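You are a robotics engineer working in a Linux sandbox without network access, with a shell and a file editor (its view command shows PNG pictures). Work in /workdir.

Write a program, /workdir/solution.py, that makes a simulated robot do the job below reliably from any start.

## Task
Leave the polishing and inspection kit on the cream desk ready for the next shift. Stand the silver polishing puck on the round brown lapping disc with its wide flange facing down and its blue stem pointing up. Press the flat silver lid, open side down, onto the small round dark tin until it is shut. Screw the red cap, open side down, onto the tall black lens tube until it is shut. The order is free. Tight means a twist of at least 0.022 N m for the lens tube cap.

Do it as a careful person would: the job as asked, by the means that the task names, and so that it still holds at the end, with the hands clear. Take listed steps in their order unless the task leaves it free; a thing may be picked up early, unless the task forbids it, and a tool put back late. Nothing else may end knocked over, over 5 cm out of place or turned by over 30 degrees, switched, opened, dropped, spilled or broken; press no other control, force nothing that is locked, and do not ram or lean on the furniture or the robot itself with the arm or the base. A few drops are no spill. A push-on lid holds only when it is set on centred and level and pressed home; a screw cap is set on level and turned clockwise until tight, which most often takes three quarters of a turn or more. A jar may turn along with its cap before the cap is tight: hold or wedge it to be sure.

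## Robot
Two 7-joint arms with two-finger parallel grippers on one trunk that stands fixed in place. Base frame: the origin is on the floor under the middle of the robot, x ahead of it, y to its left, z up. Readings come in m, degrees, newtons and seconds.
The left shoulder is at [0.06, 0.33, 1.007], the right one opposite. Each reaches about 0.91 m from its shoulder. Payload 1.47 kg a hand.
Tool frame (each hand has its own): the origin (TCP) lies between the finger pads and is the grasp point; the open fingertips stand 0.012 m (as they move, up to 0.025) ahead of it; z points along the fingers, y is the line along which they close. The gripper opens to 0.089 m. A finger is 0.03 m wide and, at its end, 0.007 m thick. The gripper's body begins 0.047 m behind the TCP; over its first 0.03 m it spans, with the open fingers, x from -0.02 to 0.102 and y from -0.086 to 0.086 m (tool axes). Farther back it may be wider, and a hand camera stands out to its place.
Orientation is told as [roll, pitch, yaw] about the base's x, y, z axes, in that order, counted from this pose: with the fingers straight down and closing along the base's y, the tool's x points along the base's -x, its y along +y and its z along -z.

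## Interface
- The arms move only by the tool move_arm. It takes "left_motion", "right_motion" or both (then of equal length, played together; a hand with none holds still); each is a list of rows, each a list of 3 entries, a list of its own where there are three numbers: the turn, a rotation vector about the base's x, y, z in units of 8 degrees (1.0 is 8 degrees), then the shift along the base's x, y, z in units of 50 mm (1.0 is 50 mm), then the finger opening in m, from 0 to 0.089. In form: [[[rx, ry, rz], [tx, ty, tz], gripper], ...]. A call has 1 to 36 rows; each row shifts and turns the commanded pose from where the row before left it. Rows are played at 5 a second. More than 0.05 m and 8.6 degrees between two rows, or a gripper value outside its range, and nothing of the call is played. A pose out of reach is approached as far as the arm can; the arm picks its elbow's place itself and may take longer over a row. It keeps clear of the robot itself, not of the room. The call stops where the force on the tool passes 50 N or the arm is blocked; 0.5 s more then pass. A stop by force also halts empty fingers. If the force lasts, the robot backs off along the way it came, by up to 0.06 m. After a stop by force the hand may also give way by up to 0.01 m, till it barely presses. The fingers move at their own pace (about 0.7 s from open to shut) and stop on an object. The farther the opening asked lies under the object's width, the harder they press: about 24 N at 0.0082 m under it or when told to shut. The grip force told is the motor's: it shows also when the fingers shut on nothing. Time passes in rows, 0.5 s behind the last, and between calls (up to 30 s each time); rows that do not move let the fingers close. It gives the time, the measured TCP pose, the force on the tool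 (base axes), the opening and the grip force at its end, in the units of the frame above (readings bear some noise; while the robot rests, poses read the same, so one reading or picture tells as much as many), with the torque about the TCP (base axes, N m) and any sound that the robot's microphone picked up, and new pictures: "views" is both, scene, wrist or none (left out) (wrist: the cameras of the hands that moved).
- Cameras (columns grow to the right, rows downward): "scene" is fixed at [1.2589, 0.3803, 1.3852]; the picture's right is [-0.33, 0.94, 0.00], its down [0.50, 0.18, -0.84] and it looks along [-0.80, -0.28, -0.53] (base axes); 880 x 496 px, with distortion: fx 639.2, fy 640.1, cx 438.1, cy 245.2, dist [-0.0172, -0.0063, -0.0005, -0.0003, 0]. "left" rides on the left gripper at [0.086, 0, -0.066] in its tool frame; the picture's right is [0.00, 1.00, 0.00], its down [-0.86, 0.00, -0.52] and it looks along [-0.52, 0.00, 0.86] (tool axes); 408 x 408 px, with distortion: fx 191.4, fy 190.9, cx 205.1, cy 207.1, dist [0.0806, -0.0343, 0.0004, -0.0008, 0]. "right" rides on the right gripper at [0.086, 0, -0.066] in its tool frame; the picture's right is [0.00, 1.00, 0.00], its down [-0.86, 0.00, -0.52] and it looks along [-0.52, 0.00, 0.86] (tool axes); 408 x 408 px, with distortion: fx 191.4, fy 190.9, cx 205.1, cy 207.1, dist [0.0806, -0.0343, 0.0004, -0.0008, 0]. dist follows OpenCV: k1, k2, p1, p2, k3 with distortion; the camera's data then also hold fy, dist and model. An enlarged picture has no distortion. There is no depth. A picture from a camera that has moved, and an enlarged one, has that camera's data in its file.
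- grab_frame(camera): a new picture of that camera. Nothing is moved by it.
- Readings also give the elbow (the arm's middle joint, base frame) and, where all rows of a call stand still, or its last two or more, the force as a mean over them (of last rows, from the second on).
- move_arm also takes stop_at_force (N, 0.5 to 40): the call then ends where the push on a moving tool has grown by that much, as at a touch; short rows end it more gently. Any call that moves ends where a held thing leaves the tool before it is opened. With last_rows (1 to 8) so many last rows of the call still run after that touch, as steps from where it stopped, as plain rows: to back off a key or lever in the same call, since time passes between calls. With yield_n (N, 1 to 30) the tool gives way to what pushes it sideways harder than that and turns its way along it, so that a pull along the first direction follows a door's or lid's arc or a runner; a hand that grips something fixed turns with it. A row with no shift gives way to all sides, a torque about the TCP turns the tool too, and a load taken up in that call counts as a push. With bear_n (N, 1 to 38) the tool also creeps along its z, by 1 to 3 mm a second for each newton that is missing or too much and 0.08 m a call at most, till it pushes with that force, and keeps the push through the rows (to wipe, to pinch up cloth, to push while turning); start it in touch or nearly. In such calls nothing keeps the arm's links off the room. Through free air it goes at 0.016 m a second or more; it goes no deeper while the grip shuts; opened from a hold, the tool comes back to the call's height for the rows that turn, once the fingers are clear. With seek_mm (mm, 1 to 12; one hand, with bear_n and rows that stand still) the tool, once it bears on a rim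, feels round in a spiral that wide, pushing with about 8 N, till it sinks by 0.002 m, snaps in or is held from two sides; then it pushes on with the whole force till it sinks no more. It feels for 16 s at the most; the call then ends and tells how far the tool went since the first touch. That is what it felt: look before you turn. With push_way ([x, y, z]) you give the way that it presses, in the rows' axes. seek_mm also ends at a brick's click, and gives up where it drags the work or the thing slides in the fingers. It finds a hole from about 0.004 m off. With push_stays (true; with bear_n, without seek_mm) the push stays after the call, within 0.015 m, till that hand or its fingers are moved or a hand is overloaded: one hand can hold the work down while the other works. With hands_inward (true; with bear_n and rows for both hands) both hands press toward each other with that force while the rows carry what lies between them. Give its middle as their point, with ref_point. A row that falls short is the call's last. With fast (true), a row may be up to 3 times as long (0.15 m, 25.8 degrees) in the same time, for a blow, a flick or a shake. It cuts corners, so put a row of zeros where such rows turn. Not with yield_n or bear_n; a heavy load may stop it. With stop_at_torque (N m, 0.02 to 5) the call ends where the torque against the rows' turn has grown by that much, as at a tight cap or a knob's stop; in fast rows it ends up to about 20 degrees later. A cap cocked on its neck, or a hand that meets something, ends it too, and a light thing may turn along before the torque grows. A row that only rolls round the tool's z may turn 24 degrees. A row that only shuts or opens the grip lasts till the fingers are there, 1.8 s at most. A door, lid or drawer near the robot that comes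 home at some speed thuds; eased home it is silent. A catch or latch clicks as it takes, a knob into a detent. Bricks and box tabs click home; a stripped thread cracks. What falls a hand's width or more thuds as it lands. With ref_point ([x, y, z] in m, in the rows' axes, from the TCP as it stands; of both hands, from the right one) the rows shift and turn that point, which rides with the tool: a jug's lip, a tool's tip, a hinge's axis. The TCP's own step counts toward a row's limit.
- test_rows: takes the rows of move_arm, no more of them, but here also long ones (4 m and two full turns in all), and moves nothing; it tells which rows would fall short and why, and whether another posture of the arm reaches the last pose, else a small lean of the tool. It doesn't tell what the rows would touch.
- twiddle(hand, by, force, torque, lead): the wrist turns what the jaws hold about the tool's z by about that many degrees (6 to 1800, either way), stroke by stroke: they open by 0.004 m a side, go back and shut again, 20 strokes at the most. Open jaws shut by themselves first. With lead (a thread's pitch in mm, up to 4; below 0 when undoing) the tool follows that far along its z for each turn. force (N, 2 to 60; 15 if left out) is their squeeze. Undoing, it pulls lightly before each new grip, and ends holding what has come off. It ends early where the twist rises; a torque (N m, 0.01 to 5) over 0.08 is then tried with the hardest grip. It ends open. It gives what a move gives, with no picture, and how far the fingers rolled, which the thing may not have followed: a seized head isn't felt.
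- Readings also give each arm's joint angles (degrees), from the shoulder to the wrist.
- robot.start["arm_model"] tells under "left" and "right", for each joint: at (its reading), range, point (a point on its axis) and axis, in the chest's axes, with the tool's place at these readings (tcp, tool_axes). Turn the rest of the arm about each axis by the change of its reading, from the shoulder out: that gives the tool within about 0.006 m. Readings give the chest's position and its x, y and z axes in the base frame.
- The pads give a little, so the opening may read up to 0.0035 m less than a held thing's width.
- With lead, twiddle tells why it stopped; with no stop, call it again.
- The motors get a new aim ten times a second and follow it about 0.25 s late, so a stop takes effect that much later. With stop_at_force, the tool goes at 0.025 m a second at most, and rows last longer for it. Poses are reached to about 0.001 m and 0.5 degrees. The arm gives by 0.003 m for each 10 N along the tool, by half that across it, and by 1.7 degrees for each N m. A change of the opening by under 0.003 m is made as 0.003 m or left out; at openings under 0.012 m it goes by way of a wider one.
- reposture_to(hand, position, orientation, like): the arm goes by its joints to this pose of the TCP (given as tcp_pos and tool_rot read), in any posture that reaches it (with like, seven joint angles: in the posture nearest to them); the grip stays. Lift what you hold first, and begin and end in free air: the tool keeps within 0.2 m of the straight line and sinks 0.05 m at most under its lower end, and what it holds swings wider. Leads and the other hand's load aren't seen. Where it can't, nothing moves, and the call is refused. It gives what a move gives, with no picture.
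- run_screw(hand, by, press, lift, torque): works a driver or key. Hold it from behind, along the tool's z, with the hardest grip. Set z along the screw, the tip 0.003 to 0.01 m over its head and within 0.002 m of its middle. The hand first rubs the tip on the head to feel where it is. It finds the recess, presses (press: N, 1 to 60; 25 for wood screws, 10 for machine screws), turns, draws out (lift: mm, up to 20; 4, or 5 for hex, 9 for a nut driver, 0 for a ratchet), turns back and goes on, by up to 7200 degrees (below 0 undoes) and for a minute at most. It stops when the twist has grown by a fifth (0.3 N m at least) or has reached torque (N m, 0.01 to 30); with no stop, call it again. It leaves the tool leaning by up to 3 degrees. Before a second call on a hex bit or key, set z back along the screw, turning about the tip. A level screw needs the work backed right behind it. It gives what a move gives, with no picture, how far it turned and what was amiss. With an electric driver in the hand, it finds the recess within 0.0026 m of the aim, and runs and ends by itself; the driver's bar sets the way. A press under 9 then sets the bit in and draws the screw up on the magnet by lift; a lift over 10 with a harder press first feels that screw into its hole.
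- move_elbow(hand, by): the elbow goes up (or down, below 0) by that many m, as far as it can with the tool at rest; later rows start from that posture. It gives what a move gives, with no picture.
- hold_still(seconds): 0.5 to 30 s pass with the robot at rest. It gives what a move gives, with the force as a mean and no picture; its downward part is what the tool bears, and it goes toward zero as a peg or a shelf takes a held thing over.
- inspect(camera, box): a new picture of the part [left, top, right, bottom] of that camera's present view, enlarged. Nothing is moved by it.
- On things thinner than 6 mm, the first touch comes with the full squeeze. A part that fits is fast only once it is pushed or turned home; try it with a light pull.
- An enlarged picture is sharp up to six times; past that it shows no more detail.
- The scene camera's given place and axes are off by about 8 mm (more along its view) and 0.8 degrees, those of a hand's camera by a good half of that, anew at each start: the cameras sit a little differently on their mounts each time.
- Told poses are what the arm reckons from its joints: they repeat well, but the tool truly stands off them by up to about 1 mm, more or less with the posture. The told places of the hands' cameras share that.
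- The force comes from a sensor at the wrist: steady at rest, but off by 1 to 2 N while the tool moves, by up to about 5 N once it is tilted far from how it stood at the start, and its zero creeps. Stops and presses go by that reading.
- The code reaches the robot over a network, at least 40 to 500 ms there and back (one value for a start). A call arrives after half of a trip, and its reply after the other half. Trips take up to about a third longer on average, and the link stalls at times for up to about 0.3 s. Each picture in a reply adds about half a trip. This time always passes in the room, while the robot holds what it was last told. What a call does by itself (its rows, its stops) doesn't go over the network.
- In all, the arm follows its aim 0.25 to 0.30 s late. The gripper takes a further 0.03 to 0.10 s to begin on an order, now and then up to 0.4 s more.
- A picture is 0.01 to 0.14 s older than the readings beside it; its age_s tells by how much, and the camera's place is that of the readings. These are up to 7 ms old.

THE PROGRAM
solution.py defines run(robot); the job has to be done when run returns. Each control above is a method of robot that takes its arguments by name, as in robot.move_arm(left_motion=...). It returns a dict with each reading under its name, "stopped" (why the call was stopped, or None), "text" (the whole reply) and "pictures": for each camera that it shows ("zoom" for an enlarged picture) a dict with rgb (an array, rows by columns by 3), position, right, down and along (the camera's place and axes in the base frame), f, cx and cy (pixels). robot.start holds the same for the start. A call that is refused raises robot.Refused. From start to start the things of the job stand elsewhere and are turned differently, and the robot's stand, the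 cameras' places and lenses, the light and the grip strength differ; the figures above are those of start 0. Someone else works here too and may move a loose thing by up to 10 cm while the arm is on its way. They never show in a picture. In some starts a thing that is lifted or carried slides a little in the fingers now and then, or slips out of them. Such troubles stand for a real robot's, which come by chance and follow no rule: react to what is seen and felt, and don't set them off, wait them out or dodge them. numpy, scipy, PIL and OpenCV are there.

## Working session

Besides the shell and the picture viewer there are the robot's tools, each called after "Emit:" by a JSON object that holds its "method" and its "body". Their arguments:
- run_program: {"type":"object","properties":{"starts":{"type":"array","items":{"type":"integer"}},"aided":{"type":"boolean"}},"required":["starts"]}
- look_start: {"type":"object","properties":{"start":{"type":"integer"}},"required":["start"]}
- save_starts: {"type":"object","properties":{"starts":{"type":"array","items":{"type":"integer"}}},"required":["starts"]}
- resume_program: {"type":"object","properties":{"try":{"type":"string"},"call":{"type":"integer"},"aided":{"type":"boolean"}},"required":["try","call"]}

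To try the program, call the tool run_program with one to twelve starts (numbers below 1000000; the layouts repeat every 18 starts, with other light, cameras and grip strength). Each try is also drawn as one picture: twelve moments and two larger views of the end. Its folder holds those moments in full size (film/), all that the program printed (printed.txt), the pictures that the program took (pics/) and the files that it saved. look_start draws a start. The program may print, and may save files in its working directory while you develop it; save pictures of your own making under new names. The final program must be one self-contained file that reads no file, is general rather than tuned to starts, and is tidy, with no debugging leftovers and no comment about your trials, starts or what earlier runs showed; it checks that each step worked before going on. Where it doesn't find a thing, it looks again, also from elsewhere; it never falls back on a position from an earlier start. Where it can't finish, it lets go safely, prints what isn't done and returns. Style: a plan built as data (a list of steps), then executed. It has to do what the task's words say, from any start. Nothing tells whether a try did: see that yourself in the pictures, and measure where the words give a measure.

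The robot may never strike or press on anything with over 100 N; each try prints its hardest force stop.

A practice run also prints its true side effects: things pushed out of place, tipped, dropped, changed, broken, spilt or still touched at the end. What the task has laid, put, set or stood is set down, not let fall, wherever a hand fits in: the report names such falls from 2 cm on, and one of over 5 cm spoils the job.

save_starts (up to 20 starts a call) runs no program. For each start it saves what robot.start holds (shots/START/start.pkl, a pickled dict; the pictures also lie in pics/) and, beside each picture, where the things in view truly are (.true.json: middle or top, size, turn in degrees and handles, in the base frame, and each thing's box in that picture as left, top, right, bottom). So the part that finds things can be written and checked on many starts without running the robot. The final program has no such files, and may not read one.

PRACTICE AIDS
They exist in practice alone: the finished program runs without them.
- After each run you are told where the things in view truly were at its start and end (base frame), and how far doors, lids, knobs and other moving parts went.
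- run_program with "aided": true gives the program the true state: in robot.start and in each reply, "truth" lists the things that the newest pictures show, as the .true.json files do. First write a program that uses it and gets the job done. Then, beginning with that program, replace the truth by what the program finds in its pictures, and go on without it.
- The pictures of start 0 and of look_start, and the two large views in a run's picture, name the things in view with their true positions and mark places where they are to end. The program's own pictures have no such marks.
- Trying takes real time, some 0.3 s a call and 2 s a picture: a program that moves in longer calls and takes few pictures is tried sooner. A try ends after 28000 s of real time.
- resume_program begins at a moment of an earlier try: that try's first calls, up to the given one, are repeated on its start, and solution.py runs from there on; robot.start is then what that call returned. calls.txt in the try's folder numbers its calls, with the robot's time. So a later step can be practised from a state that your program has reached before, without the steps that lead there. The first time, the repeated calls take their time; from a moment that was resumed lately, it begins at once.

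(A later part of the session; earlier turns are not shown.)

```bash
cd /workdir && cat src/10_head.py src/20_view.py
```

```text
"""Leaves the polishing and inspection kit ready: puck on the disc, tin shut, lens tube capped.

The hand cameras survey the desk, which gives the places of the six things and a map of what
else stands there. Each step of PLAN then picks a hand and a grip that reach and stay clear,
measures again from close by before every contact, and checks its own result.
Lengths are in metres and angles in degrees, in the robot's base frame unless said otherwise.
"""
import itertools
from dataclasses import dataclass

import cv2
import numpy as np
from scipy import ndimage
from scipy.optimize import least_squares
from scipy.spatial import cKDTree
from scipy.spatial.transform import Rotation


@dataclass(frozen=True)
class Step:
    """Set `thing` on `onto`; once it rests within `tolerance` of its seat, do the Job method `finish`."""
    words: str
    thing: str
    onto: str
    tolerance: float
    finish: str


PLAN = [
    Step("press the lid onto the tin", "lid", "tin", 0.0024, "press"),
    Step("screw the cap onto the lens tube", "cap", "tube", 0.02, "screw"),
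    Step("stand the puck on the lapping disc", "puck", "disc", 0.015, "leave"),
]


@dataclass(frozen=True)
class Shape:
    """A round thing: cylinders (radius, foot, top), edges that show (radius, height), the radius
    of an open mouth and of a hollow underside, the share of its edges that a good fit bears out,
    and whether it is known by its red outline alone."""
    solids: tuple
    rings: tuple
    mouth: float = 0.0
    hollow: float = 0.0
    support: float = 0.72
    red: bool = False

    @property
    def radius(self):
        return max(solid[0] for solid in self.solids)

    @property
    def height(self):
        return max(solid[2] for solid in self.solids)


SHAPES = {
    "puck": Shape(((0.02175, 0.001, 0.0071), (0.0207, 0.0071, 0.0079), (0.0073, 0.0079, 0.0432)),
                  ((0.02175, 0.0071), (0.0207, 0.0079), (0.007, 0.0432))),
    "disc": Shape(((0.0605, 0.0, 0.004),), ((0.0607, 0.0), (0.0605, 0.004)), support=0.55),
    "lid": Shape(((0.02095, 0.0011, 0.0044), (0.01985, 0.0044, 0.0052)),
                 ((0.02095, 0.0011), (0.02095, 0.0044), (0.01985, 0.0052))),
    "tin": Shape(((0.01985, 0.001, 0.016),),
                 ((0.01985, 0.001), (0.01985, 0.016), (0.0173, 0.016), (0.0162, 0.0104)), mouth=0.0171),
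    "cap": Shape(((0.0175, 0.0012, 0.01115),), ((0.01765, 0.0012), (0.0175, 0.01115)), hollow=0.0146, red=True),
    "tube": Shape(((0.0149, 0.0, 0.1),), ((0.0149, 0.0), (0.01495, 0.1), (0.01235, 0.1))),
}


@dataclass(frozen=True)
class Grip:
    """How a thing is held: its width, the opening to approach with, the fingertips' height over
    its foot, how high its foot comes to rest over its target, how far short of the target it is
    held to leave that in sight, and the tilts the tool may have."""
    width: float
    opening: float
    tips: float
    seat: float
    short: float
    tilts: tuple

    def offset(self, tilt):
        """The held thing's foot in the tool frame; tilted fingers hold it near their low corner."""
        aside, sin, cos = np.clip(tilt / 1000, -0.008, 0.008), np.sin(np.radians(tilt)), np.cos(np.radians(tilt))
        below = self.tips + (0.016 - abs(aside)) * abs(sin)
        return np.array([-aside - below * sin, 0, tip_ahead(self.width) + below * cos])


GRIPS = {
    "lid": Grip(0.0408, 0.054, 0.0006, 0.001, 0.045, (0, 5, -5, 10, 15)),
    "cap": Grip(0.0348, 0.048, 0.002, 0.002, 0.045, (0, 6, -6, 12, 18, 25)),
    "puck": Grip(0.0155, 0.032, 0.017, 0.0, 0.0, (0, 10, 20, 30, 40, 48, 55, 62)),
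}

UP = np.array([0.0, 0.0, 1.0])
TOOL_DOWN = np.diag([-1.0, 1.0, -1.0])
SIDES = {"left": 1, "right": -1}
ROUNDS = 12         # tries for each step
SEEN = 0.25         # score in a top view from which a thing counts as found
FAIR_FIT = 0.5      # share of a thing's edges that a close view has to bear out at the least
PARK = 25           # bearing from the shoulder, outward, at which an idle hand waits
HOVER = 0.06        # height over a grip from which a thing is measured
TRANSIT = 0.16      # height of an empty hand's TCP over the desk while it travels
MARGIN = 0.012      # room that a travelling hand keeps
BEAR = 13           # newtons on the cap while it is turned
LEAN = 0.25         # how far a downward push has to lean toward the shoulder to stay in place
TIGHT = 0.035       # twist in newton metres at which the cap counts as shut
STEEP = 62          # tilt of the fingers at the beginning of a quarter turn
FREE_RUN = 90       # least turn that a cap on its thread makes before it binds

# The hand behind the palm, as (low corner, high corner) in the tool frame: housing, its side box,
# the wrist, the camera and its bracket.
HAND_BOXES = np.array([
    ((-0.033, -0.052, -0.15), (0.037, 0.052, -0.08)),
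    ((-0.056, -0.018, -0.119), (-0.03, 0.018, -0.083)),
    ((-0.04, -0.053, -0.29), (0.04, 0.04, -0.12)),
    ((0.072, -0.024, -0.1), (0.11, 0.024, -0.064)),
    ((0.03, -0.024, -0.125), (0.09, 0.024, -0.088)),
])

# How well each thing serves as a mark for calibrating a camera.
MARKS = {"cap": 1.2, "tin": 1.2, "disc": 0.2, "lid": 0.0, "puck": 0.0, "tube": -0.5}

# Swing of the heading, tilt, and where the thing's top lies in the tool frame.
CALIBRATION_VIEWS = (
    (0, 25, (0.02, 0.0, 0.22)),
    (-80, 0, (0.0, 0.0, 0.15)),
    (-40, 25, (0.07, -0.05, 0.15)),
    (0, 0, (0.0, 0.0, 0.08)),
    (40, 0, (0.05, 0.06, 0.15)),
    (80, 0, (0.0, 0.0, 0.15)),
)


class Trouble(Exception):
    """Something did not go as expected; the step has to look again and start over."""


# ----------------------------------------------------------------------------------- geometry
# A pose is (x, y, z, heading, tilt): the TCP, the direction in which the camera stands out from
# the fingers, and how far the fingers lean from straight down toward that direction.

def ramp(value, low, high):
    return np.clip((value - low) / (high - low), 0, 1)


def turn(vector):
    """The rotation matrix of a rotation vector given in degrees."""
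    return Rotation.from_rotvec(vector, degrees=True).as_matrix()


def tool_axes(roll, pitch, yaw):
    return Rotation.from_euler("xyz", [roll, pitch, yaw], degrees=True).as_matrix() @ TOOL_DOWN


def axes_of(pose):
    return tool_axes(0, pose[4], pose[3] + 180)


def heading_way(heading):
    return np.array([np.cos(np.radians(heading)), np.sin(np.radians(heading)), 0.0])


def pose_for(point, offset, heading, tilt):
    """The pose that brings a point of the tool frame, `offset`, to `point`."""
    return np.r_[point - tool_axes(0, tilt, heading + 180) @ offset, heading, tilt]


def shifted(pose, shift):
    return np.r_[pose[:3] + shift, pose[3:]]


def at_height(pose, z):
    return np.r_[pose[:2], z, pose[3:]]


def between(start, goal, pace):
    """Poses from start (left out) to goal, at most `pace` and 7.5 degrees apart."""
    count = max(np.linalg.norm((goal - start)[:3]) / pace, np.linalg.norm((goal - start)[3:]) / 7.5)
    return list(np.linspace(start, goal, int(count) + 2)[1:])


def surface_points(shape, grown=0.0):
    """Points on the walls of a thing that stands at the origin."""
    ring = np.array([heading_way(angle) for angle in range(0, 360, 15)])
    return np.vstack([(radius + grown) * ring + z * UP for radius, foot, top in shape.solids
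                      for z in np.linspace(foot, top, int((top - foot) / 0.01) + 2)])


def slack(name):
    """How far a held thing can slide down before it leaves the fingers."""
    return SHAPES[name].height - GRIPS[name].tips


def tip_ahead(gap):
    """How far the fingertips stand ahead of the TCP; they swing on links of 55 mm."""
    return np.sqrt(0.055 ** 2 - (gap / 2 - 0.009) ** 2) - 0.03


def finger_boxes(gap):
    """Fingers, their links and the palm as (low corner, high corner) boxes in the tool frame."""
    tip, half = tip_ahead(gap), gap / 2
    knuckle = np.array([half + 0.014, tip - 0.039])
    corner = np.array([np.interp(gap, [0, 0.06, 0.089], v)
                       for v in ([0.053, 0.078, 0.087], [-0.036, -0.052, -0.064])])
    spans = [(half, half + 0.007, tip - 0.04, tip), (half, half + 0.0135, -0.047, tip - 0.0095)]
    for a, b in itertools.pairwise(np.linspace(knuckle, corner, 5)):
        spans.append((half, b[0], min(-0.047, b[1] - 0.022), a[1]))
    boxes = [((-0.016, y0, z0), (0.016, y1, z1)) for y0, y1, z0, z1 in spans]
    boxes += [((-0.016, -y1, z0), (0.016, -y0, z1)) for y0, y1, z0, z1 in spans]
    return np.array(boxes + [((-0.023, -0.052, -0.08), (0.031, 0.052, -0.047))])


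# ---------------------------------------------------------------------------------- pictures

class View:
    """An undistorted picture with its camera, and a mask of what the hand does not cover."""

    def __init__(self, picture, hand):
        rgb, f = picture["rgb"], picture["f"]
        self.K = np.array([[f, 0, picture["cx"]], [0, picture.get("fy", f), picture["cy"]], [0, 0, 1.0]])
        free = np.full(rgb.shape[:2], 255, np.uint8)
        if "dist" in picture:
            rgb, free = (cv2.undistort(a, self.K, np.array(picture["dist"], float)) for a in (rgb, free))
        self.log, self.free = np.log(rgb.astype(np.float32) + 20), free == 255
        u, _, vt = np.linalg.svd([picture["right"], picture["down"], picture["along"]])
        self.R, self.origin = u @ vt, np.array(picture["position"], float)
        if hand.mount is not None:
            self.origin = self.origin + self.R.T @ hand.mount[:3]
            self.R = turn(hand.mount[3:]).T @ self.R
        margin = 0.007 if hand.mount is None else 0.0012
        for low, high in finger_boxes(hand.gap):
            corners = np.array(list(itertools.product(*zip(low - margin, high + margin))))
            self.cover(hand.tcp + corners @ hand.axes.T)

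    def cover(self, points):
        """Masks out what a convex body with these corners hides."""
        pixels = self.project(points[(points - self.origin) @ self.R[2] > 0.005])
        self.free = cv2.fillConvexPoly(self.free.astype(np.uint8), cv2.convexHull(pixels.astype(np.int32)), 0) > 0

    def project(self, points):
        q = (np.asarray(points) - self.origin) @ (self.K @ self.R).T
        return q[..., :2] / np.maximum(q[..., 2:], 1e-4)

    def slopes(self, blur, red):
        """The slopes of colour, or of redness, along columns and rows; a sharp edge reads its step."""
        blur, log = max(blur, 0.8), np.dstack([self.log[..., 0] - self.log[..., 1]] * 3) / 3 if red else self.log
        smooth = cv2.GaussianBlur(log, (0, 0), blur) * np.float32(np.hypot(blur, 1) * 2.5 / 8)
        return cv2.Sobel(smooth, -1, 1, 0), cv2.Sobel(smooth, -1, 0, 1)

    def plane(self, z):
        """The homography from (x, y) on the level plane at height z into the picture."""
        x0, y0, z0 = self.origin
        return self.K @ self.R @ np.array([[1, 0, -x0], [0, 1, -y0], [0, 0, z - z0]])

    def on_plane(self, pixels, z):
        rays = np.c_[pixels, np.ones(len(pixels))] @ np.linalg.inv(self.K @ self.R).T
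        return self.origin + rays * ((z - self.origin[2]) / rays[:, 2])[:, None]


def edge_cloud(views):
    """The edges in pictures from one moving camera, as points in space (a sweep of level planes)."""
    features = []
    for view in views:
        log = cv2.GaussianBlur(view.log, (0, 0), 0.8)
        log = log - np.median(log[:len(log) // 2].reshape(-1, 3), 0)
        grey = log.mean(2)
        feature = np.dstack([grey, 2 * (log[..., 0] - log[..., 2]),
                             cv2.Sobel(grey, -1, 1, 0) / 2, cv2.Sobel(grey, -1, 0, 1) / 2])
        feature[~ndimage.binary_erosion(view.free, iterations=2)] = 9
        features.append(feature)
    eye = np.mean([view.origin[2] for view in views])
    heights = eye - 1 / np.linspace(1 / 0.68, 1 / 0.14, 200)
    patch = np.array(list(itertools.product((-2, 0, 2), repeat=2)))
    clouds = []
    for view, feature in zip(views, features):
        slopes = (feature[..., 2:] * 1000).astype(np.int16)
        edges = cv2.Canny(slopes[..., 0].copy(), slopes[..., 1].copy(), 50, 90, L2gradient=True)
        pixels = np.argwhere((edges > 0) & ndimage.binary_erosion(view.free, iterations=6))[:, ::-1]
        pixels = pixels[(view.on_plane(pixels, heights[0])[:, 0] > 0.38) & (pixels.sum(1) % 2 == 0)]
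        patches = pixels[:, None] + patch
        own = feature[patches[..., 1], patches[..., 0]]
        near = np.argsort([np.linalg.norm(v.origin - view.origin) for v in views])[1:5]
        cost = np.zeros((len(heights), len(near), len(pixels)), np.float32)
        for (k, z), (n, j) in itertools.product(enumerate(heights), enumerate(near)):
            there = cv2.perspectiveTransform(patches.astype(np.float32),
                                             views[j].plane(z) @ np.linalg.inv(view.plane(z)))
            other = cv2.remap(features[j], there, None, cv2.INTER_LINEAR, borderValue=(9, 9, 9, 9))
            cost[k, n] = np.minimum(cv2.absdiff(other, own), 0.5).reshape(len(pixels), -1).mean(1)
        cost = np.sort(cost, 1)[:, :2].mean(1)
        best = cost.argmin(0)
        rival = np.where(abs(np.arange(len(heights))[:, None] - best) > 5, cost, 9).min(0)
        sure = (cost.min(0) < 0.75 * rival) & (best > 0) & (best < len(heights) - 1)
        clouds.append(view.on_plane(pixels[sure], heights[best[sure]]))
    trees = [cKDTree(cloud) for cloud in clouds]
    return np.vstack([cloud[sum(tree.query(cloud)[0] < 0.006 for tree in trees) >= 2] for cloud in clouds])


def commonest_level(cloud):
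    """The height at which most edges lie, which is about that of the desk."""
    levels = np.arange(cloud[:, 2].min(), cloud[:, 2].max(), 0.001)
    counts = np.array([np.sum(abs(cloud[:, 2] - z) < 0.005) for z in levels])
    return float(levels[counts.argmax()]) - 0.003


class TopView:
    """Top views of the desk, merged from several pictures, in which the things are searched."""
    CELL = 0.002
    CORNER = np.array([0.4, -0.76])
    SIZE = (310, 700)

    def __init__(self, views, desk):
        self.views, self.desk, self.levels = views, desk, {}
        self.cream = []
        for view in views:
            top = self._warp(view, 0.0)[::4, ::4].reshape(-1, 3)
            top = top[~np.isnan(top[:, 0])]
            pale = top[(top[:, 0] - top[:, 2] < 0.9) & (top[:, 0] - top[:, 1] < 0.35)]
            pale = pale if len(pale) else view.log.reshape(-1, 3)
            self.cream.append(np.median(pale[pale[:, 1] >= np.percentile(pale[:, 1], 30)], 0))

    def _warp(self, view, height):
        cells = np.array([[0, self.CELL, self.CORNER[0]], [self.CELL, 0, self.CORNER[1]], [0, 0, 1]])
        matrix = view.plane(self.desk + height) @ cells
        log = np.where(view.free[..., None], view.log, np.nan).astype(np.float32)
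        top = cv2.warpPerspective(log, matrix, self.SIZE[::-1], borderValue=(np.nan,) * 3,
                                  flags=cv2.INTER_LINEAR | cv2.WARP_INVERSE_MAP)
        rows, columns = np.ogrid[:self.SIZE[0], :self.SIZE[1]]
        top[matrix[2, 0] * columns + matrix[2, 1] * rows + matrix[2, 2] < 0.02] = np.nan
        return top

    def colours(self, height):
        """Lightness, redness and blueness against the desk's cream, on a plane above the desk."""
        if height not in self.levels:
            tops = np.sort([self._warp(v, height) - c for v, c in zip(self.views, self.cream)], 0)
            count = (~np.isnan(tops)).sum(0, keepdims=True)
            middle = sum(np.take_along_axis(tops, np.maximum(count - k, 0) // 2, 0)[0] for k in (0, 1)) / 2
            red, green, blue = np.nan_to_num(middle).transpose(2, 0, 1)
            self.levels[height] = ((red + green + blue) / 3, red - green, blue - (red + green) / 2)
        return self.levels[height]

    def _sectors(self, image, inner, outer, count=8):
        """The means of an image over the sectors of a ring round each cell."""
        reach = int(outer / self.CELL) + 1
        x, y = np.mgrid[-reach:reach + 1, -reach:reach + 1] * self.CELL
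        ring = (np.hypot(x, y) >= inner) & (np.hypot(x, y) <= outer)
        sector = (np.arctan2(y, x) / (2 * np.pi) * count).round() % count
        kernels = [(ring & (sector == k)).astype(np.float32) for k in range(count)]
        return np.array([cv2.filter2D(image.astype(np.float32), -1, k / k.sum()) for k in kernels])

    def _spot(self, image, inside, outside, spare=1):
        """By how much a round patch outdoes its surroundings in all but `spare` directions."""
        return np.sort(self._sectors(image, *inside) - self._sectors(image, *outside), 0)[spare]

    def score(self, name):
        """About 1 where the thing stands on the desk or on the disc, about 0 elsewhere."""
        def core(image, radius):
            return self._sectors(image, 0, radius, 1)[0]

        light, red, blue = self.colours(0.005)
        stem = self._spot(ramp(self.colours(0.038)[2], 0.2, 0.55), (0.001, 0.005), (0.013, 0.019), 2)
        brown = ramp(red, 0.12, 0.24) * ramp(-red, -0.8, -0.65) * ramp(blue, -0.5, -0.35)
        disc = self._spot(brown, (0.035, 0.056), (0.064, 0.074), 2)
        if name == "cap":
            score = self._spot(ramp(self.colours(0.012)[1], 0.45, 0.75), (0.004, 0.014), (0.022, 0.028))
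        elif name == "disc":
            score = disc
        elif name == "tube":
            dark = [ramp(-self.colours(height)[0], 0.7, 1.1) for height in (0.1, 0.05, 0.005)]
            top = self._spot(dark[0], (0.003, 0.012), (0.019, 0.024), 3)
            score = np.minimum.reduce([top, core(dark[1], 0.009), core(dark[2], 0.009)])
        elif name == "tin":
            light = self.colours(0.012)[0]
            outer = self._spot(light, (0.026, 0.031), (0.016, 0.021), 2)
            inner = self._spot(light, (0.002, 0.009), (0.016, 0.021), 1)
            wall = self._sectors(light, 0.016, 0.021, 1)[0]
            score = ramp(np.minimum(outer, inner), 0, 0.3) * ramp(wall, -1.3, -1.0)
        elif name == "puck":
            score = ramp(stem, 0, 0.7) * ramp(self._spot(blue, (0.01, 0.018), (0.025, 0.031), 2), -0.03, 0.08)
        else:
            score = ramp(self._spot(np.minimum(blue, 0.12), (0.006, 0.016), (0.024, 0.03), 1), 0, 0.1)
            score *= ramp(core(light, 0.016), -1.1, -0.8) * ramp(-ndimage.maximum_filter(stem, 15), -0.4, -0.2)
            score *= ramp(-self._sectors(blue, 0.0, 0.03, 1)[0], -0.25, -0.15)
            score *= ramp(-self._sectors(blue, 0.004, 0.019).max(0), -0.6, -0.45)
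        light, red, blue = self.colours(0.005)
        cream = ramp(light, -0.7, -0.4) * ramp(-abs(red), -0.2, -0.1) * ramp(-abs(blue), -0.3, -0.15)
        ground = np.maximum(cream, core(disc > 0.5, 0.06) > 0.001)
        around = self._sectors(ground, SHAPES[name].radius + 0.006, SHAPES[name].radius + 0.02, 1)[0]
        return cv2.GaussianBlur(score * ramp(around, 0.3, 0.7), (0, 0), 1.0)

    def find(self, name, doubts):
        """The score and the foot of a thing's likeliest place; doubted places count for less."""
        cells = self.CORNER + np.indices(self.SIZE).transpose(1, 2, 0) * self.CELL
        score = self.score(name) * ramp(-cells[..., 0], -1.0, -0.85)
        for place in doubts:
            score[np.linalg.norm(cells - place[:2], axis=2) < 0.02] *= 0.7
        best = np.unravel_index(score.argmax(), score.shape)
        patches, _ = ndimage.label(score >= 0.85 * score[best])
        return float(score[best]), np.append(cells[patches == patches[best]].mean(0), self.desk)
```

```bash
cd /workdir && cat src/30_fit.py src/40_hand.py src/50_room.py
```

```text
# ------------------------------------------------------------------------- measuring a thing

@dataclass
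class Sighting:
    """A thing in a view: the ends of its axis, and the share of its edges that the view bears out."""
    view: View
    foot: np.ndarray
    top: np.ndarray
    support: float

    def shows_hollow(self, shape):
        """Whether the thing lies upside down: its top is then much darker just inside the rim."""
        ring = np.array([[heading_way(angle) for angle in range(0, 360, 10)]])
        light = cv2.GaussianBlur(self.view.log[..., 0], (0, 0), 2)
        rim, inside = (cv2.remap(light, self.view.project(self.top + radius * ring).astype(np.float32), None,
                                 cv2.INTER_LINEAR) for radius in (shape.hollow + 0.0016, shape.hollow - 0.0016))
        return shape.hollow > 0 and np.percentile(rim - inside, 70) > 0.25


def visible_edges(shape, eye):
    """Points on those edges of a shape at the origin that show from the eye, and the edges' directions."""
    points, tangents = [], []
    for radius, height in shape.rings:
        angles = np.linspace(0, 2 * np.pi, int(np.clip(radius / 0.0002, 40, 120)), endpoint=False)
        points.append(np.c_[radius * np.cos(angles), radius * np.sin(angles), 0 * angles + height])
        tangents.append(np.c_[-np.sin(angles), np.cos(angles), 0 * angles])
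    aside = np.linalg.norm(eye[:2])
    for (radius, foot, top), side in itertools.product(shape.solids, (1, -1)):
        if aside > 1.2 * radius:
            angle = np.arctan2(eye[1], eye[0]) + side * np.arccos(radius / aside)
            step = 0.0015 * np.linalg.norm(eye - top * UP) / aside
            heights = np.arange(foot + step, top - step, step)
            points.append([radius * np.cos(angle), radius * np.sin(angle), 0] + heights[:, None] * UP)
            tangents.append(np.tile(UP, (len(heights), 1)))
    points, tangents = np.vstack(points), np.vstack(tangents)
    rays, shown = eye - points, np.ones(len(points), bool)
    for radius, foot, top in shape.solids:
        enter, leave = (np.maximum((z - points[:, 2]) / rays[:, 2], 0) for z in (foot, top))
        nearest = np.clip(-(points * rays)[:, :2].sum(1) / (rays[:, :2] ** 2).sum(1), enter, leave)
        passes = np.linalg.norm((points + nearest[:, None] * rays)[:, :2], axis=1)
        leaves = np.linalg.norm((points + leave[:, None] * rays)[:, :2], axis=1)
        shown &= (leave <= 0) | (passes > radius - 1e-6) | ((leaves < shape.mouth) & (enter <= 0))
    if shape.red:
        shown &= (points[:, 2] < shape.height) | (points[:, :2] @ eye[:2] < shape.radius ** 2)
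    return points[shown], tangents[shown]


def fit_shape(view, shape, guess, freedoms):
    """Lays a shape's edges over a picture. Each of the three freedoms is the farthest that the
    thing's foot may lie from the guess in one way; the last is along the line of sight."""
    per_mm = view.K[0, 0] / ((guess + shape.height * UP - view.origin) @ view.R[2]) / 1000
    free = view.free.astype(np.float32)

    def outline(shares):
        foot = guess + shares @ freedoms
        points, tangents = visible_edges(shape, view.origin - foot)
        pixels = view.project(foot + points)
        along = view.project(foot + points + 1e-4 * tangents) - pixels
        return points, pixels, along[:, ::-1] * [1, -1] / np.linalg.norm(along, axis=1, keepdims=True)

    def contrast(slopes, spots, normals):
        """The step in colour across the edges at these spots, and whether the spots are in sight."""
        spots = spots.astype(np.float32)
        dx, dy, seen = (cv2.remap(image, spots, None, cv2.INTER_LINEAR) for image in (*slopes, free))
        step = np.linalg.norm(dx * normals[:, None, :1] + dy * normals[:, None, 1:], axis=2)
        return step * (seen == 1), seen == 1

    def search(middle, spans, blur):
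        """The best of a grid of shares of the freedoms, spaced to suit the blur."""
        slopes, trials = view.slopes(blur * per_mm, shape.red), []
        steps = blur / sweeps
        grids = [np.unique(np.clip(m + step * np.arange(-(span // step), span // step + 1), -1, 1))
                 for m, span, step in zip(middle, spans, steps)]
        shifts = np.array(list(itertools.product(*grids[:2])))
        for depth in grids[2]:
            points, _, normals = outline(np.r_[middle[:2], depth])
            spots = guess + depth * freedoms[2] + points[:, None] + shifts @ freedoms[:2]
            step, seen = contrast(slopes, view.project(spots), normals)
            merit = np.where(seen, step / (step + 0.25), 0.3).mean(0)
            trials.append((merit.max(), *shifts[merit.argmax()], depth))
        return np.array(max(trials)[1:])

    shares = np.zeros(3)
    points, pixels, normals = outline(shares)
    moves = [((view.project(guess + way / 10 + points) - pixels) * normals).sum(1) for way in freedoms]
    sweeps = 10 * np.percentile(np.abs(moves), 90, axis=1) / per_mm
    shares = search(shares, np.ones(3), 1.0)
    shares = search(shares, 1.7 / sweeps, 0.4)
    slopes = view.slopes(0.17 * per_mm, shape.red)
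    for span in (1.0, 0.8, 0.6, 0.6):
        points, pixels, normals = outline(shares)
        offsets = np.linspace(-1, 1, 31) * max(span * per_mm, 1.5)
        step, seen = contrast(slopes, pixels[:, None] + offsets[:, None] * normals[:, None], normals)
        peaks = (step > np.roll(step, 1, 1)) & (step >= np.roll(step, -1, 1)) & seen.all(1, keepdims=True)
        merit = np.where(peaks, np.sqrt(step), 0) * np.hanning(len(offsets)) ** 0.5
        best = merit.argmax(1)
        strength = np.where(merit.max(1) > 0, step[np.arange(len(step)), best], 0)
        found, weights = pixels + offsets[best, None] * normals, np.minimum(strength / 0.2, 1)

        def misfit(trial):
            miss = ((view.project(guess + trial @ freedoms + points) - found) * normals).sum(1) / per_mm
            return weights * np.arctan(miss / 0.4)

        shares = least_squares(lambda trial: np.r_[misfit(trial), trial], shares, bounds=(-1, 1)).x
    shown, foot = seen.all(1), guess + shares @ freedoms
    borne_out = (strength > 0.08) & (abs(misfit(shares)) < 0.8 * weights)
    support = float(borne_out.sum() / max(shown.sum(), 0.35 * len(shown)))
    return Sighting(view, foot, foot + shape.height * UP, support)


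# ------------------------------------------------------------------------------------- a hand

@dataclass
class Load:
    """What a hand holds: its name, its foot in the tool frame, and the pose in which it was taken."""
    name: str
    offset: np.ndarray
    source: np.ndarray


class Hand:
    """One arm with its readings, its motions and its camera."""

    def __init__(self, robot, name):
        self.robot, self.name, self.side = robot, name, SIDES[name]
        self.shoulder = np.array([0.06, 0.33 * self.side, 1.007])
        self.mount = self.load = None
        self.sightings, self.heard_snap = [], False
        self._read(robot.start)
        self.opening = min(self.gap, 0.089)
        self.lens = View(robot.start["pictures"][name], self)
        self.lens.origin, self.lens.R = (self.lens.origin - self.tcp) @ self.axes, self.lens.R @ self.axes

    def _read(self, reply):
        roll, pitch, yaw = reply[f"{self.name}_tool_rot"]
        self.tcp, self.axes = np.array(reply[f"{self.name}_tcp_pos"]), tool_axes(roll, pitch, yaw)
        bearing = self.bearing(self.tcp)
        self.pose = np.r_[self.tcp, bearing + (yaw - bearing) % 360 - 180, pitch]
        self.gap = reply[f"{self.name}_finger_gap"]
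        self.force = np.array(reply[f"{self.name}_ft_force"])
        self.torque = np.array(reply[f"{self.name}_wrist_torque"])
        return reply

    def bearing(self, point):
        return np.degrees(np.arctan2(point[1] - self.shoulder[1], point[0] - self.shoulder[0]))

    def reaches(self, pose):
        """Whether the wrist is near enough to the shoulder and its last joint is within range."""
        x, y, z = (pose[:3] - self.shoulder) @ axes_of(pose)
        return np.hypot(np.hypot(x, y) - 0.076, z - 0.247) < 0.64 and abs(np.arctan2(y, x)) < 2.75

    def drawn_in(self, pose):
        """The pose, moved toward the shoulder by as much as it takes to reach it."""
        inward = -heading_way(self.bearing(pose))
        options = [shifted(pose, back * inward) for back in np.arange(0, 0.1, 0.005)]
        return next(filter(self.reaches, options), pose)

    def ready_pose(self, bearing):
        return np.r_[self.shoulder + 0.38 * heading_way(bearing) + 0.07 * UP, bearing, 0]

    def repose(self, pose):
        """Goes to a pose near the trunk by the joints, which also puts the elbow back on top."""
        like = [-self.side * self.bearing(pose), -20, 0, 115, 0, 85, 0]
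        self._read(self.robot.reposture_to(hand=self.name, position=pose[:3].tolist(),
                                           orientation=[0, pose[4], pose[3] % 360 - 180], like=like))

    def play(self, poses, **options):
        """Moves through these poses, one a row. Returns the reply of the last call."""
        places = [self.tcp] + [pose[:3] for pose in poses]
        frames = [self.axes] + [axes_of(pose) for pose in poses]
        rows = [[(Rotation.from_matrix(b @ a.T).as_rotvec(degrees=True) / 8).tolist(),
                 ((q - p) / 0.05).tolist(), self.opening]
                for p, q, a, b in zip(places, places[1:], frames, frames[1:])]
        for first in range(0, len(rows), 36):
            reply = self._read(self.robot.move_arm(**{f"{self.name}_motion": rows[first:first + 36]}, **options))
            self.heard_snap |= "snap" in reply["text"]
            if reply["stopped"]:
                break
        if self.load and self.gap < GRIPS[self.load.name].width - 0.006:
            name, self.load = self.load.name, None
            raise Trouble(f"the {name} slipped out of the fingers")
        return reply

    def move(self, *goals, guarded=False):
        """Moves in straight lines through free air; guarded, it goes slowly and stops at a touch."""
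        pace = 0.005 if guarded else 0.02 if self.load else 0.035
        legs = itertools.pairwise([self.pose, *goals])
        reply = self.play([pose for start, goal in legs for pose in between(start, goal, pace)],
                          **({"stop_at_force": 5} if guarded else {}))
        if reply["stopped"]:
            raise Trouble(f"the {self.name} arm was stopped on its way")

    def settle(self, goal):
        """Takes out what is left of an error after a move or a push."""
        for _ in range(4):
            if np.linalg.norm(goal[:3] - self.tcp) < 0.0008 and abs(goal - self.pose)[3:].max() < 0.7:
                break
            self.move(goal)

    def touch_down(self, pose, early):
        """Sinks toward a pose, slowly from `early` above it on. Returns whether it felt a touch."""
        if self.tcp[2] > pose[2] + early + 0.002:
            self.move(shifted(pose, early * UP), guarded=True)
        self.settle(shifted(pose, early * UP))
        rows = between(self.pose, at_height(self.pose, pose[2] - 0.007), 0.0007)
        return bool(self.play(rows, stop_at_force=3)["stopped"])

    def push_way(self):
        """Down, and a little toward the shoulder, because the arm gives outward under a push."""
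        return -UP - LEAN * heading_way(self.bearing(self.tcp))

    def bear(self, poses, force, **options):
        """Moves through these poses while pressing down."""
        return self.play(poses, bear_n=force, push_way=self.push_way().tolist(), **options)

    def ease_off(self):
        """Takes back what is left of a push."""
        self.move(shifted(self.pose, -0.0005 * max(self.force[2], 1) * self.push_way()))

    def round_about(self, offset, heading):
        """The poses that turn the hand to this heading about the upright through a point of the tool."""
        headings = np.linspace(self.pose[3], heading, int(abs(heading - self.pose[3]) / 7.5) + 2)
        return [pose_for(self.tcp + self.axes @ offset, offset, each, self.pose[4]) for each in headings[1:]]

    def try_twist(self, angle, force):
        """Turns the held thing clockwise under a push. Returns the twist that it resists with."""
        def twist():
            return (self.torque + np.cross(self.tcp - self.load_foot(), self.force))[2]

        self.bear([self.pose] * 8, force)
        before = twist()
        self.bear(self.round_about(self.load.offset, self.pose[3] - angle), force)
        return twist() - before

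    def grip(self, opening):
        self.opening = opening
        still = [[[0, 0, 0], [0, 0, 0], opening]] * 2
        self._read(self.robot.move_arm(**{f"{self.name}_motion": still}))

    def load_foot(self):
        return self.tcp + self.axes @ self.load.offset

    def view(self, reply, camera):
        """A picture as a view in which the held thing is masked."""
        view = View(reply["pictures"][camera], self)
        if self.load:
            view.cover(self.load_foot() + surface_points(SHAPES[self.load.name], 0.003))
        return view

    def look(self):
        return self.view(self.robot.grab_frame(camera=self.name), self.name)

    def close_up(self, name, foot, reach):
        """An enlarged view of the place where a thing is expected."""
        hull = foot + surface_points(SHAPES[name], reach)
        pixels = self.lens.project((hull - self.tcp) @ self.axes)
        size = len(self.lens.free)
        half = int(np.clip(np.ptp(pixels, axis=0).max() / 2 + 5, 34, size / 2))
        left, top = np.clip((pixels.min(0) + pixels.max(0)) / 2 - half, 0, size - 2 * half).astype(int).tolist()
        reply = self.robot.inspect(camera=self.name, box=[left, top, left + 2 * half, top + 2 * half])
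        return self.view(reply, "zoom")

    def measure(self, name, foot, reach, depth=0.002):
        """Measures an upright thing that stands within `reach` of this foot and `depth` of its level."""
        view = self.close_up(name, foot, reach)
        ray = view.origin - foot
        return fit_shape(view, SHAPES[name], foot, np.array([[reach, 0, 0], [0, reach, 0], depth * ray / ray[2]]))

    def fit_mount(self, desk=None):
        """Finds how the camera sits on the hand from its sightings of one thing on the desk.
        Returns the height of the desk, which is found along with it unless it is given."""
        def misfit(unknown):
            shift, twist, foot = unknown[:3], unknown[3:6], np.r_[unknown[6:8], desk or unknown[8]]
            misses = [shift / 0.005, twist / 0.6]
            for sighting in self.sightings:
                view, top = sighting.view, foot + sighting.top - sighting.foot
                seen = view.R @ (sighting.top - view.origin)
                miss = turn(twist).T @ (view.R @ (top - view.origin) - shift) - seen
                misses.append((miss - 0.7 * seen * (miss @ seen) / (seen @ seen)) / 0.0002)
            return np.concatenate(misses)

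        first = np.r_[np.zeros(6), np.mean([sighting.foot for sighting in self.sightings], 0)]
        result = least_squares(misfit, first, loss="soft_l1", x_scale="jac")
        if desk is None and np.percentile(abs(result.fun[6:]), 85) > 3:
            raise Trouble(f"the views of the {self.name} camera do not agree")
        self.mount = result.x[:6]
        return desk or result.x[8]


# ------------------------------------------------------------------ the desk and what is on it

class Desk:
    """The height of the desk, the places of the job's things, and all else that is in the way."""

    def __init__(self):
        self.height = None
        self.places, self.doubts = {}, {name: [] for name in SHAPES}
        self.clutter = np.empty((0, 3))

    def top_of(self, name):
        return self.places[name] + SHAPES[name].height * UP

    def seat(self, step):
        return self.top_of(step.onto) + GRIPS[step.thing].seat * UP

    def centred(self, step):
        return np.linalg.norm((self.places[step.thing] - self.places[step.onto])[:2]) < step.tolerance

    def raised(self, name):
        """Whether a thing is taken to rest on another one."""
        return name in self.places and self.places[name][2] > self.height + 0.0025

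    def level(self, height):
        """Corrects the height of the desk and of the things on it."""
        self.places = {name: place + (height - self.height) * UP for name, place in self.places.items()}
        self.height = height

    def front(self):
        """How near to the robot the desk reaches at the least."""
        return min((place[0] for place in self.places.values()), default=0)

    def lose(self, name):
        """Notes that a thing is not at its place, and returns the trouble to be raised."""
        self.doubts[name].append(self.places[name])
        self.places[name] = at_height(self.places[name], self.height)
        return Trouble(f"the {name} is not where it was expected")

    def search(self, tops, name):
        """The score and the foot of a thing's likeliest place in these top views."""
        return max((top.find(name, self.doubts[name]) for top in tops), key=lambda found: found[0])

    def search_pair(self, sweeps, tops, step):
        """Notes the places of a step's two things, of which one may lie on the other and hide it."""
        seat = self.height + SHAPES[step.onto].height + GRIPS[step.thing].seat
        found = {name: self.search(tops, name) for name in (step.thing, step.onto)}
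        score, stacked = self.search([TopView(views, seat) for views in sweeps], step.thing)
        if score > 0.8 * found[step.thing][0]:
            if found[step.onto][0] < SEEN:
                found[step.onto] = (score, at_height(stacked, self.height))
            aside = np.linalg.norm((stacked - found[step.onto][1])[:2])
            if aside < SHAPES[step.onto].radius + SHAPES[step.thing].radius / 2:
                found[step.thing] = (score, stacked)
        for name, (score, place) in found.items():
            self.places.pop(name, None)
            if score >= SEEN:
                self.places[name] = place

    def digest(self, sweeps, steps):
        """Reads the places of these steps' things and the clutter from each hand's survey views."""
        cloud = np.vstack([edge_cloud(views) for views in sweeps])
        self.height = self.height or commonest_level(cloud)
        tops = [TopView(views, self.height) for views in sweeps]
        for step in steps:
            self.search_pair(sweeps, tops, step)
        for name, place in self.places.items():
            beside = np.linalg.norm((cloud - place)[:, :2], axis=1) - SHAPES[name].radius
            cloud = cloud[(beside > 0.012) | (cloud[:, 2] > place[2] + SHAPES[name].height + 0.03)]
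        cloud = cloud[cloud[:, 2] > self.height + 0.012]
        cloud = cloud[cKDTree(cloud).query(cloud, k=6)[0][:, -1] < 0.01]
        cloud = cloud[(cloud[:, 2] < self.height + 0.1) | (cKDTree(cloud).query(cloud, k=20)[0][:, -1] < 0.04)]
        cloud = cloud[np.argsort(-cloud[:, 2])]
        peaks = cloud[np.unique((cloud[:, :2] / 0.005).round(), axis=0, return_index=True)[1]]
        columns = (peaks - np.arange(0, 0.5, 0.012)[:, None, None] * UP).reshape(-1, 3)
        self.clutter = columns[columns[:, 2] > self.height]

    def obstacles(self, *without):
        things = [foot + surface_points(SHAPES[name]) for name, foot in self.places.items() if name not in without]
        return np.vstack([self.clutter, *things])


def clearance(obstacles, hand, pose, gap, load=None):
    """The least distance, up to 0.04, between the obstacles and a hand with its forearm and load."""
    axes = axes_of(pose)
    local = (obstacles - pose[:3]) @ axes
    boxes = np.concatenate([finger_boxes(gap), HAND_BOXES])
    near = local[np.all((local > boxes.min((0, 1)) - 0.04) & (local < boxes.max((0, 1)) + 0.04), axis=1)]
    outside = np.maximum(np.maximum(boxes[:, None, 0] - near, near - boxes[:, None, 1]), 0)
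    distances = [np.sqrt((outside ** 2).sum(2).min(initial=1))]
    wrist = pose[:3] - 0.247 * axes[:, 2]
    high = obstacles[obstacles[:, 2] > wrist[2] - 0.1]
    distances.append(line_distance(high, wrist, wrist - 0.25 * heading_way(hand.bearing(wrist))) - 0.055)
    if load:
        shape, around = SHAPES[load.name], obstacles - pose[:3] - axes @ load.offset
        beside, below = np.hypot(around[:, 0], around[:, 1]) - shape.radius, -around[:, 2] - slack(load.name)
        distances.append(np.hypot(np.maximum(beside, 0), np.maximum(below, 0)).min(initial=1))
    return min(0.04, *distances)


def line_distance(points, start, end):
    way = end - start
    shares = np.clip((points - start) @ way / (way @ way), 0, 1)
    return np.linalg.norm(points - start - shares[:, None] * way, axis=1).min(initial=1)


def best_stance(obstacles, hand, foot, offset, tilt, gap):
    """The roomiest pose with this tilt that brings the tool's point `offset` to `foot`, and its merit."""
    best = (-np.inf, None)
    for swing in np.arange(-150, 151, 10):
        pose = pose_for(foot, offset, hand.bearing(foot) + swing, tilt)
        if hand.reaches(pose) and hand.reaches(shifted(pose, 0.03 * UP)):
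            eye = pose[:3] + axes_of(pose) @ hand.lens.origin + HOVER * UP
            room = clearance(obstacles, hand, pose, gap)
            sight = min(line_distance(obstacles, foot, eye), 0.02)
            merit = np.log(np.clip(room, 0, 0.025) + 0.001) + 25 * sight - abs(swing) / 500 - abs(tilt) / 25
            if room > 0.002 and merit > best[0]:
                best = (merit, pose)
    return best


def quarter_turns(name, foot, heading):
    """The poses in which a thing is taken and set down: first onto its rim, then onto its other face."""
    shape, ahead = SHAPES[name], tip_ahead(GRIPS[name].width) - 0.004
    middles = foot + np.outer([shape.height / 2, shape.radius, shape.height], UP)
    return [(pose_for(before, [across, 0, ahead], heading, STEEP),
             pose_for(after, [across, 0, ahead], heading, STEEP - 90))
            for before, after, across in zip(middles, middles[1:], (-0.012, 0.0))]


def room_to_turn(obstacles, hand, name, foot, front):
    """The nearest spot on the desk, and a heading, that leave the hand room to turn a thing over."""
    for aside, angle, swing in itertools.product(np.arange(0.01, 0.25, 0.03), range(0, 360, 30),
                                                 sorted(range(-100, 101, 20), key=abs)):
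        spot = foot + aside * heading_way(angle)
        heading = hand.bearing(spot) + swing
        poses = np.vstack([np.linspace(*ends, 5) for ends in quarter_turns(name, spot, heading)])
        if spot[0] > front and all(hand.reaches(shifted(pose, 0.02 * UP)) and hand.reaches(pose)
                                   and clearance(obstacles, hand, pose, GRIPS[name].opening) > MARGIN
                                   for pose in poses):
            return spot, heading
    raise Trouble(f"there is no room to turn the {name} over")


def ways_across(hand, first, last, front):
    """Ways between two poses with their costs. What is carried should stay over the desk."""
    yield 0, [first, last]
    yield 1 if hand.load else 0.01, [first, *(np.r_[min(pose[0], 0.47), pose[1:]] for pose in (first, last)), last]
    for aside, angle, turned in itertools.product((0.04, 0.08, 0.13), range(0, 360, 45), (0.5, 0, 1)):
        via = np.r_[(first + last)[:3] / 2 + aside * heading_way(angle), (first + turned * (last - first))[3:]]
        if hand.load and via[0] > front and hand.reaches(via):
            yield aside, [first, via, last]


def route(obstacles, hand, goal, lowest, front):
    """Waypoints to the goal: up or down, across by the cheapest clear way, and down."""
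    def clear(poses, margin):
        return all(clearance(obstacles, hand, pose, max(hand.gap, hand.opening), hand.load) > margin for pose in poses)

    def along(waypoints):
        legs = [leg for leg in itertools.pairwise(waypoints) if not np.allclose(*np.delete(leg, 2, axis=1))]
        return (pose for start, end in legs for pose in between(start, end, 0.012))

    for margin in (MARGIN, 0.004):
        options = []
        for rise in (0, 0.02, 0.05, 0.09, 0.13):
            ends = [hand.drawn_in(at_height(pose, lowest + rise)) for pose in (hand.pose, goal)]
            if clear(ends, margin):
                options += [(4 * rise + cost, way) for cost, way in ways_across(hand, *ends, front)]
        for _, way in sorted(options, key=lambda option: option[0]):
            if clear(along([hand.pose, *way, goal]), margin):
                return [*way, goal]
    raise Trouble("no clear way was found")
```

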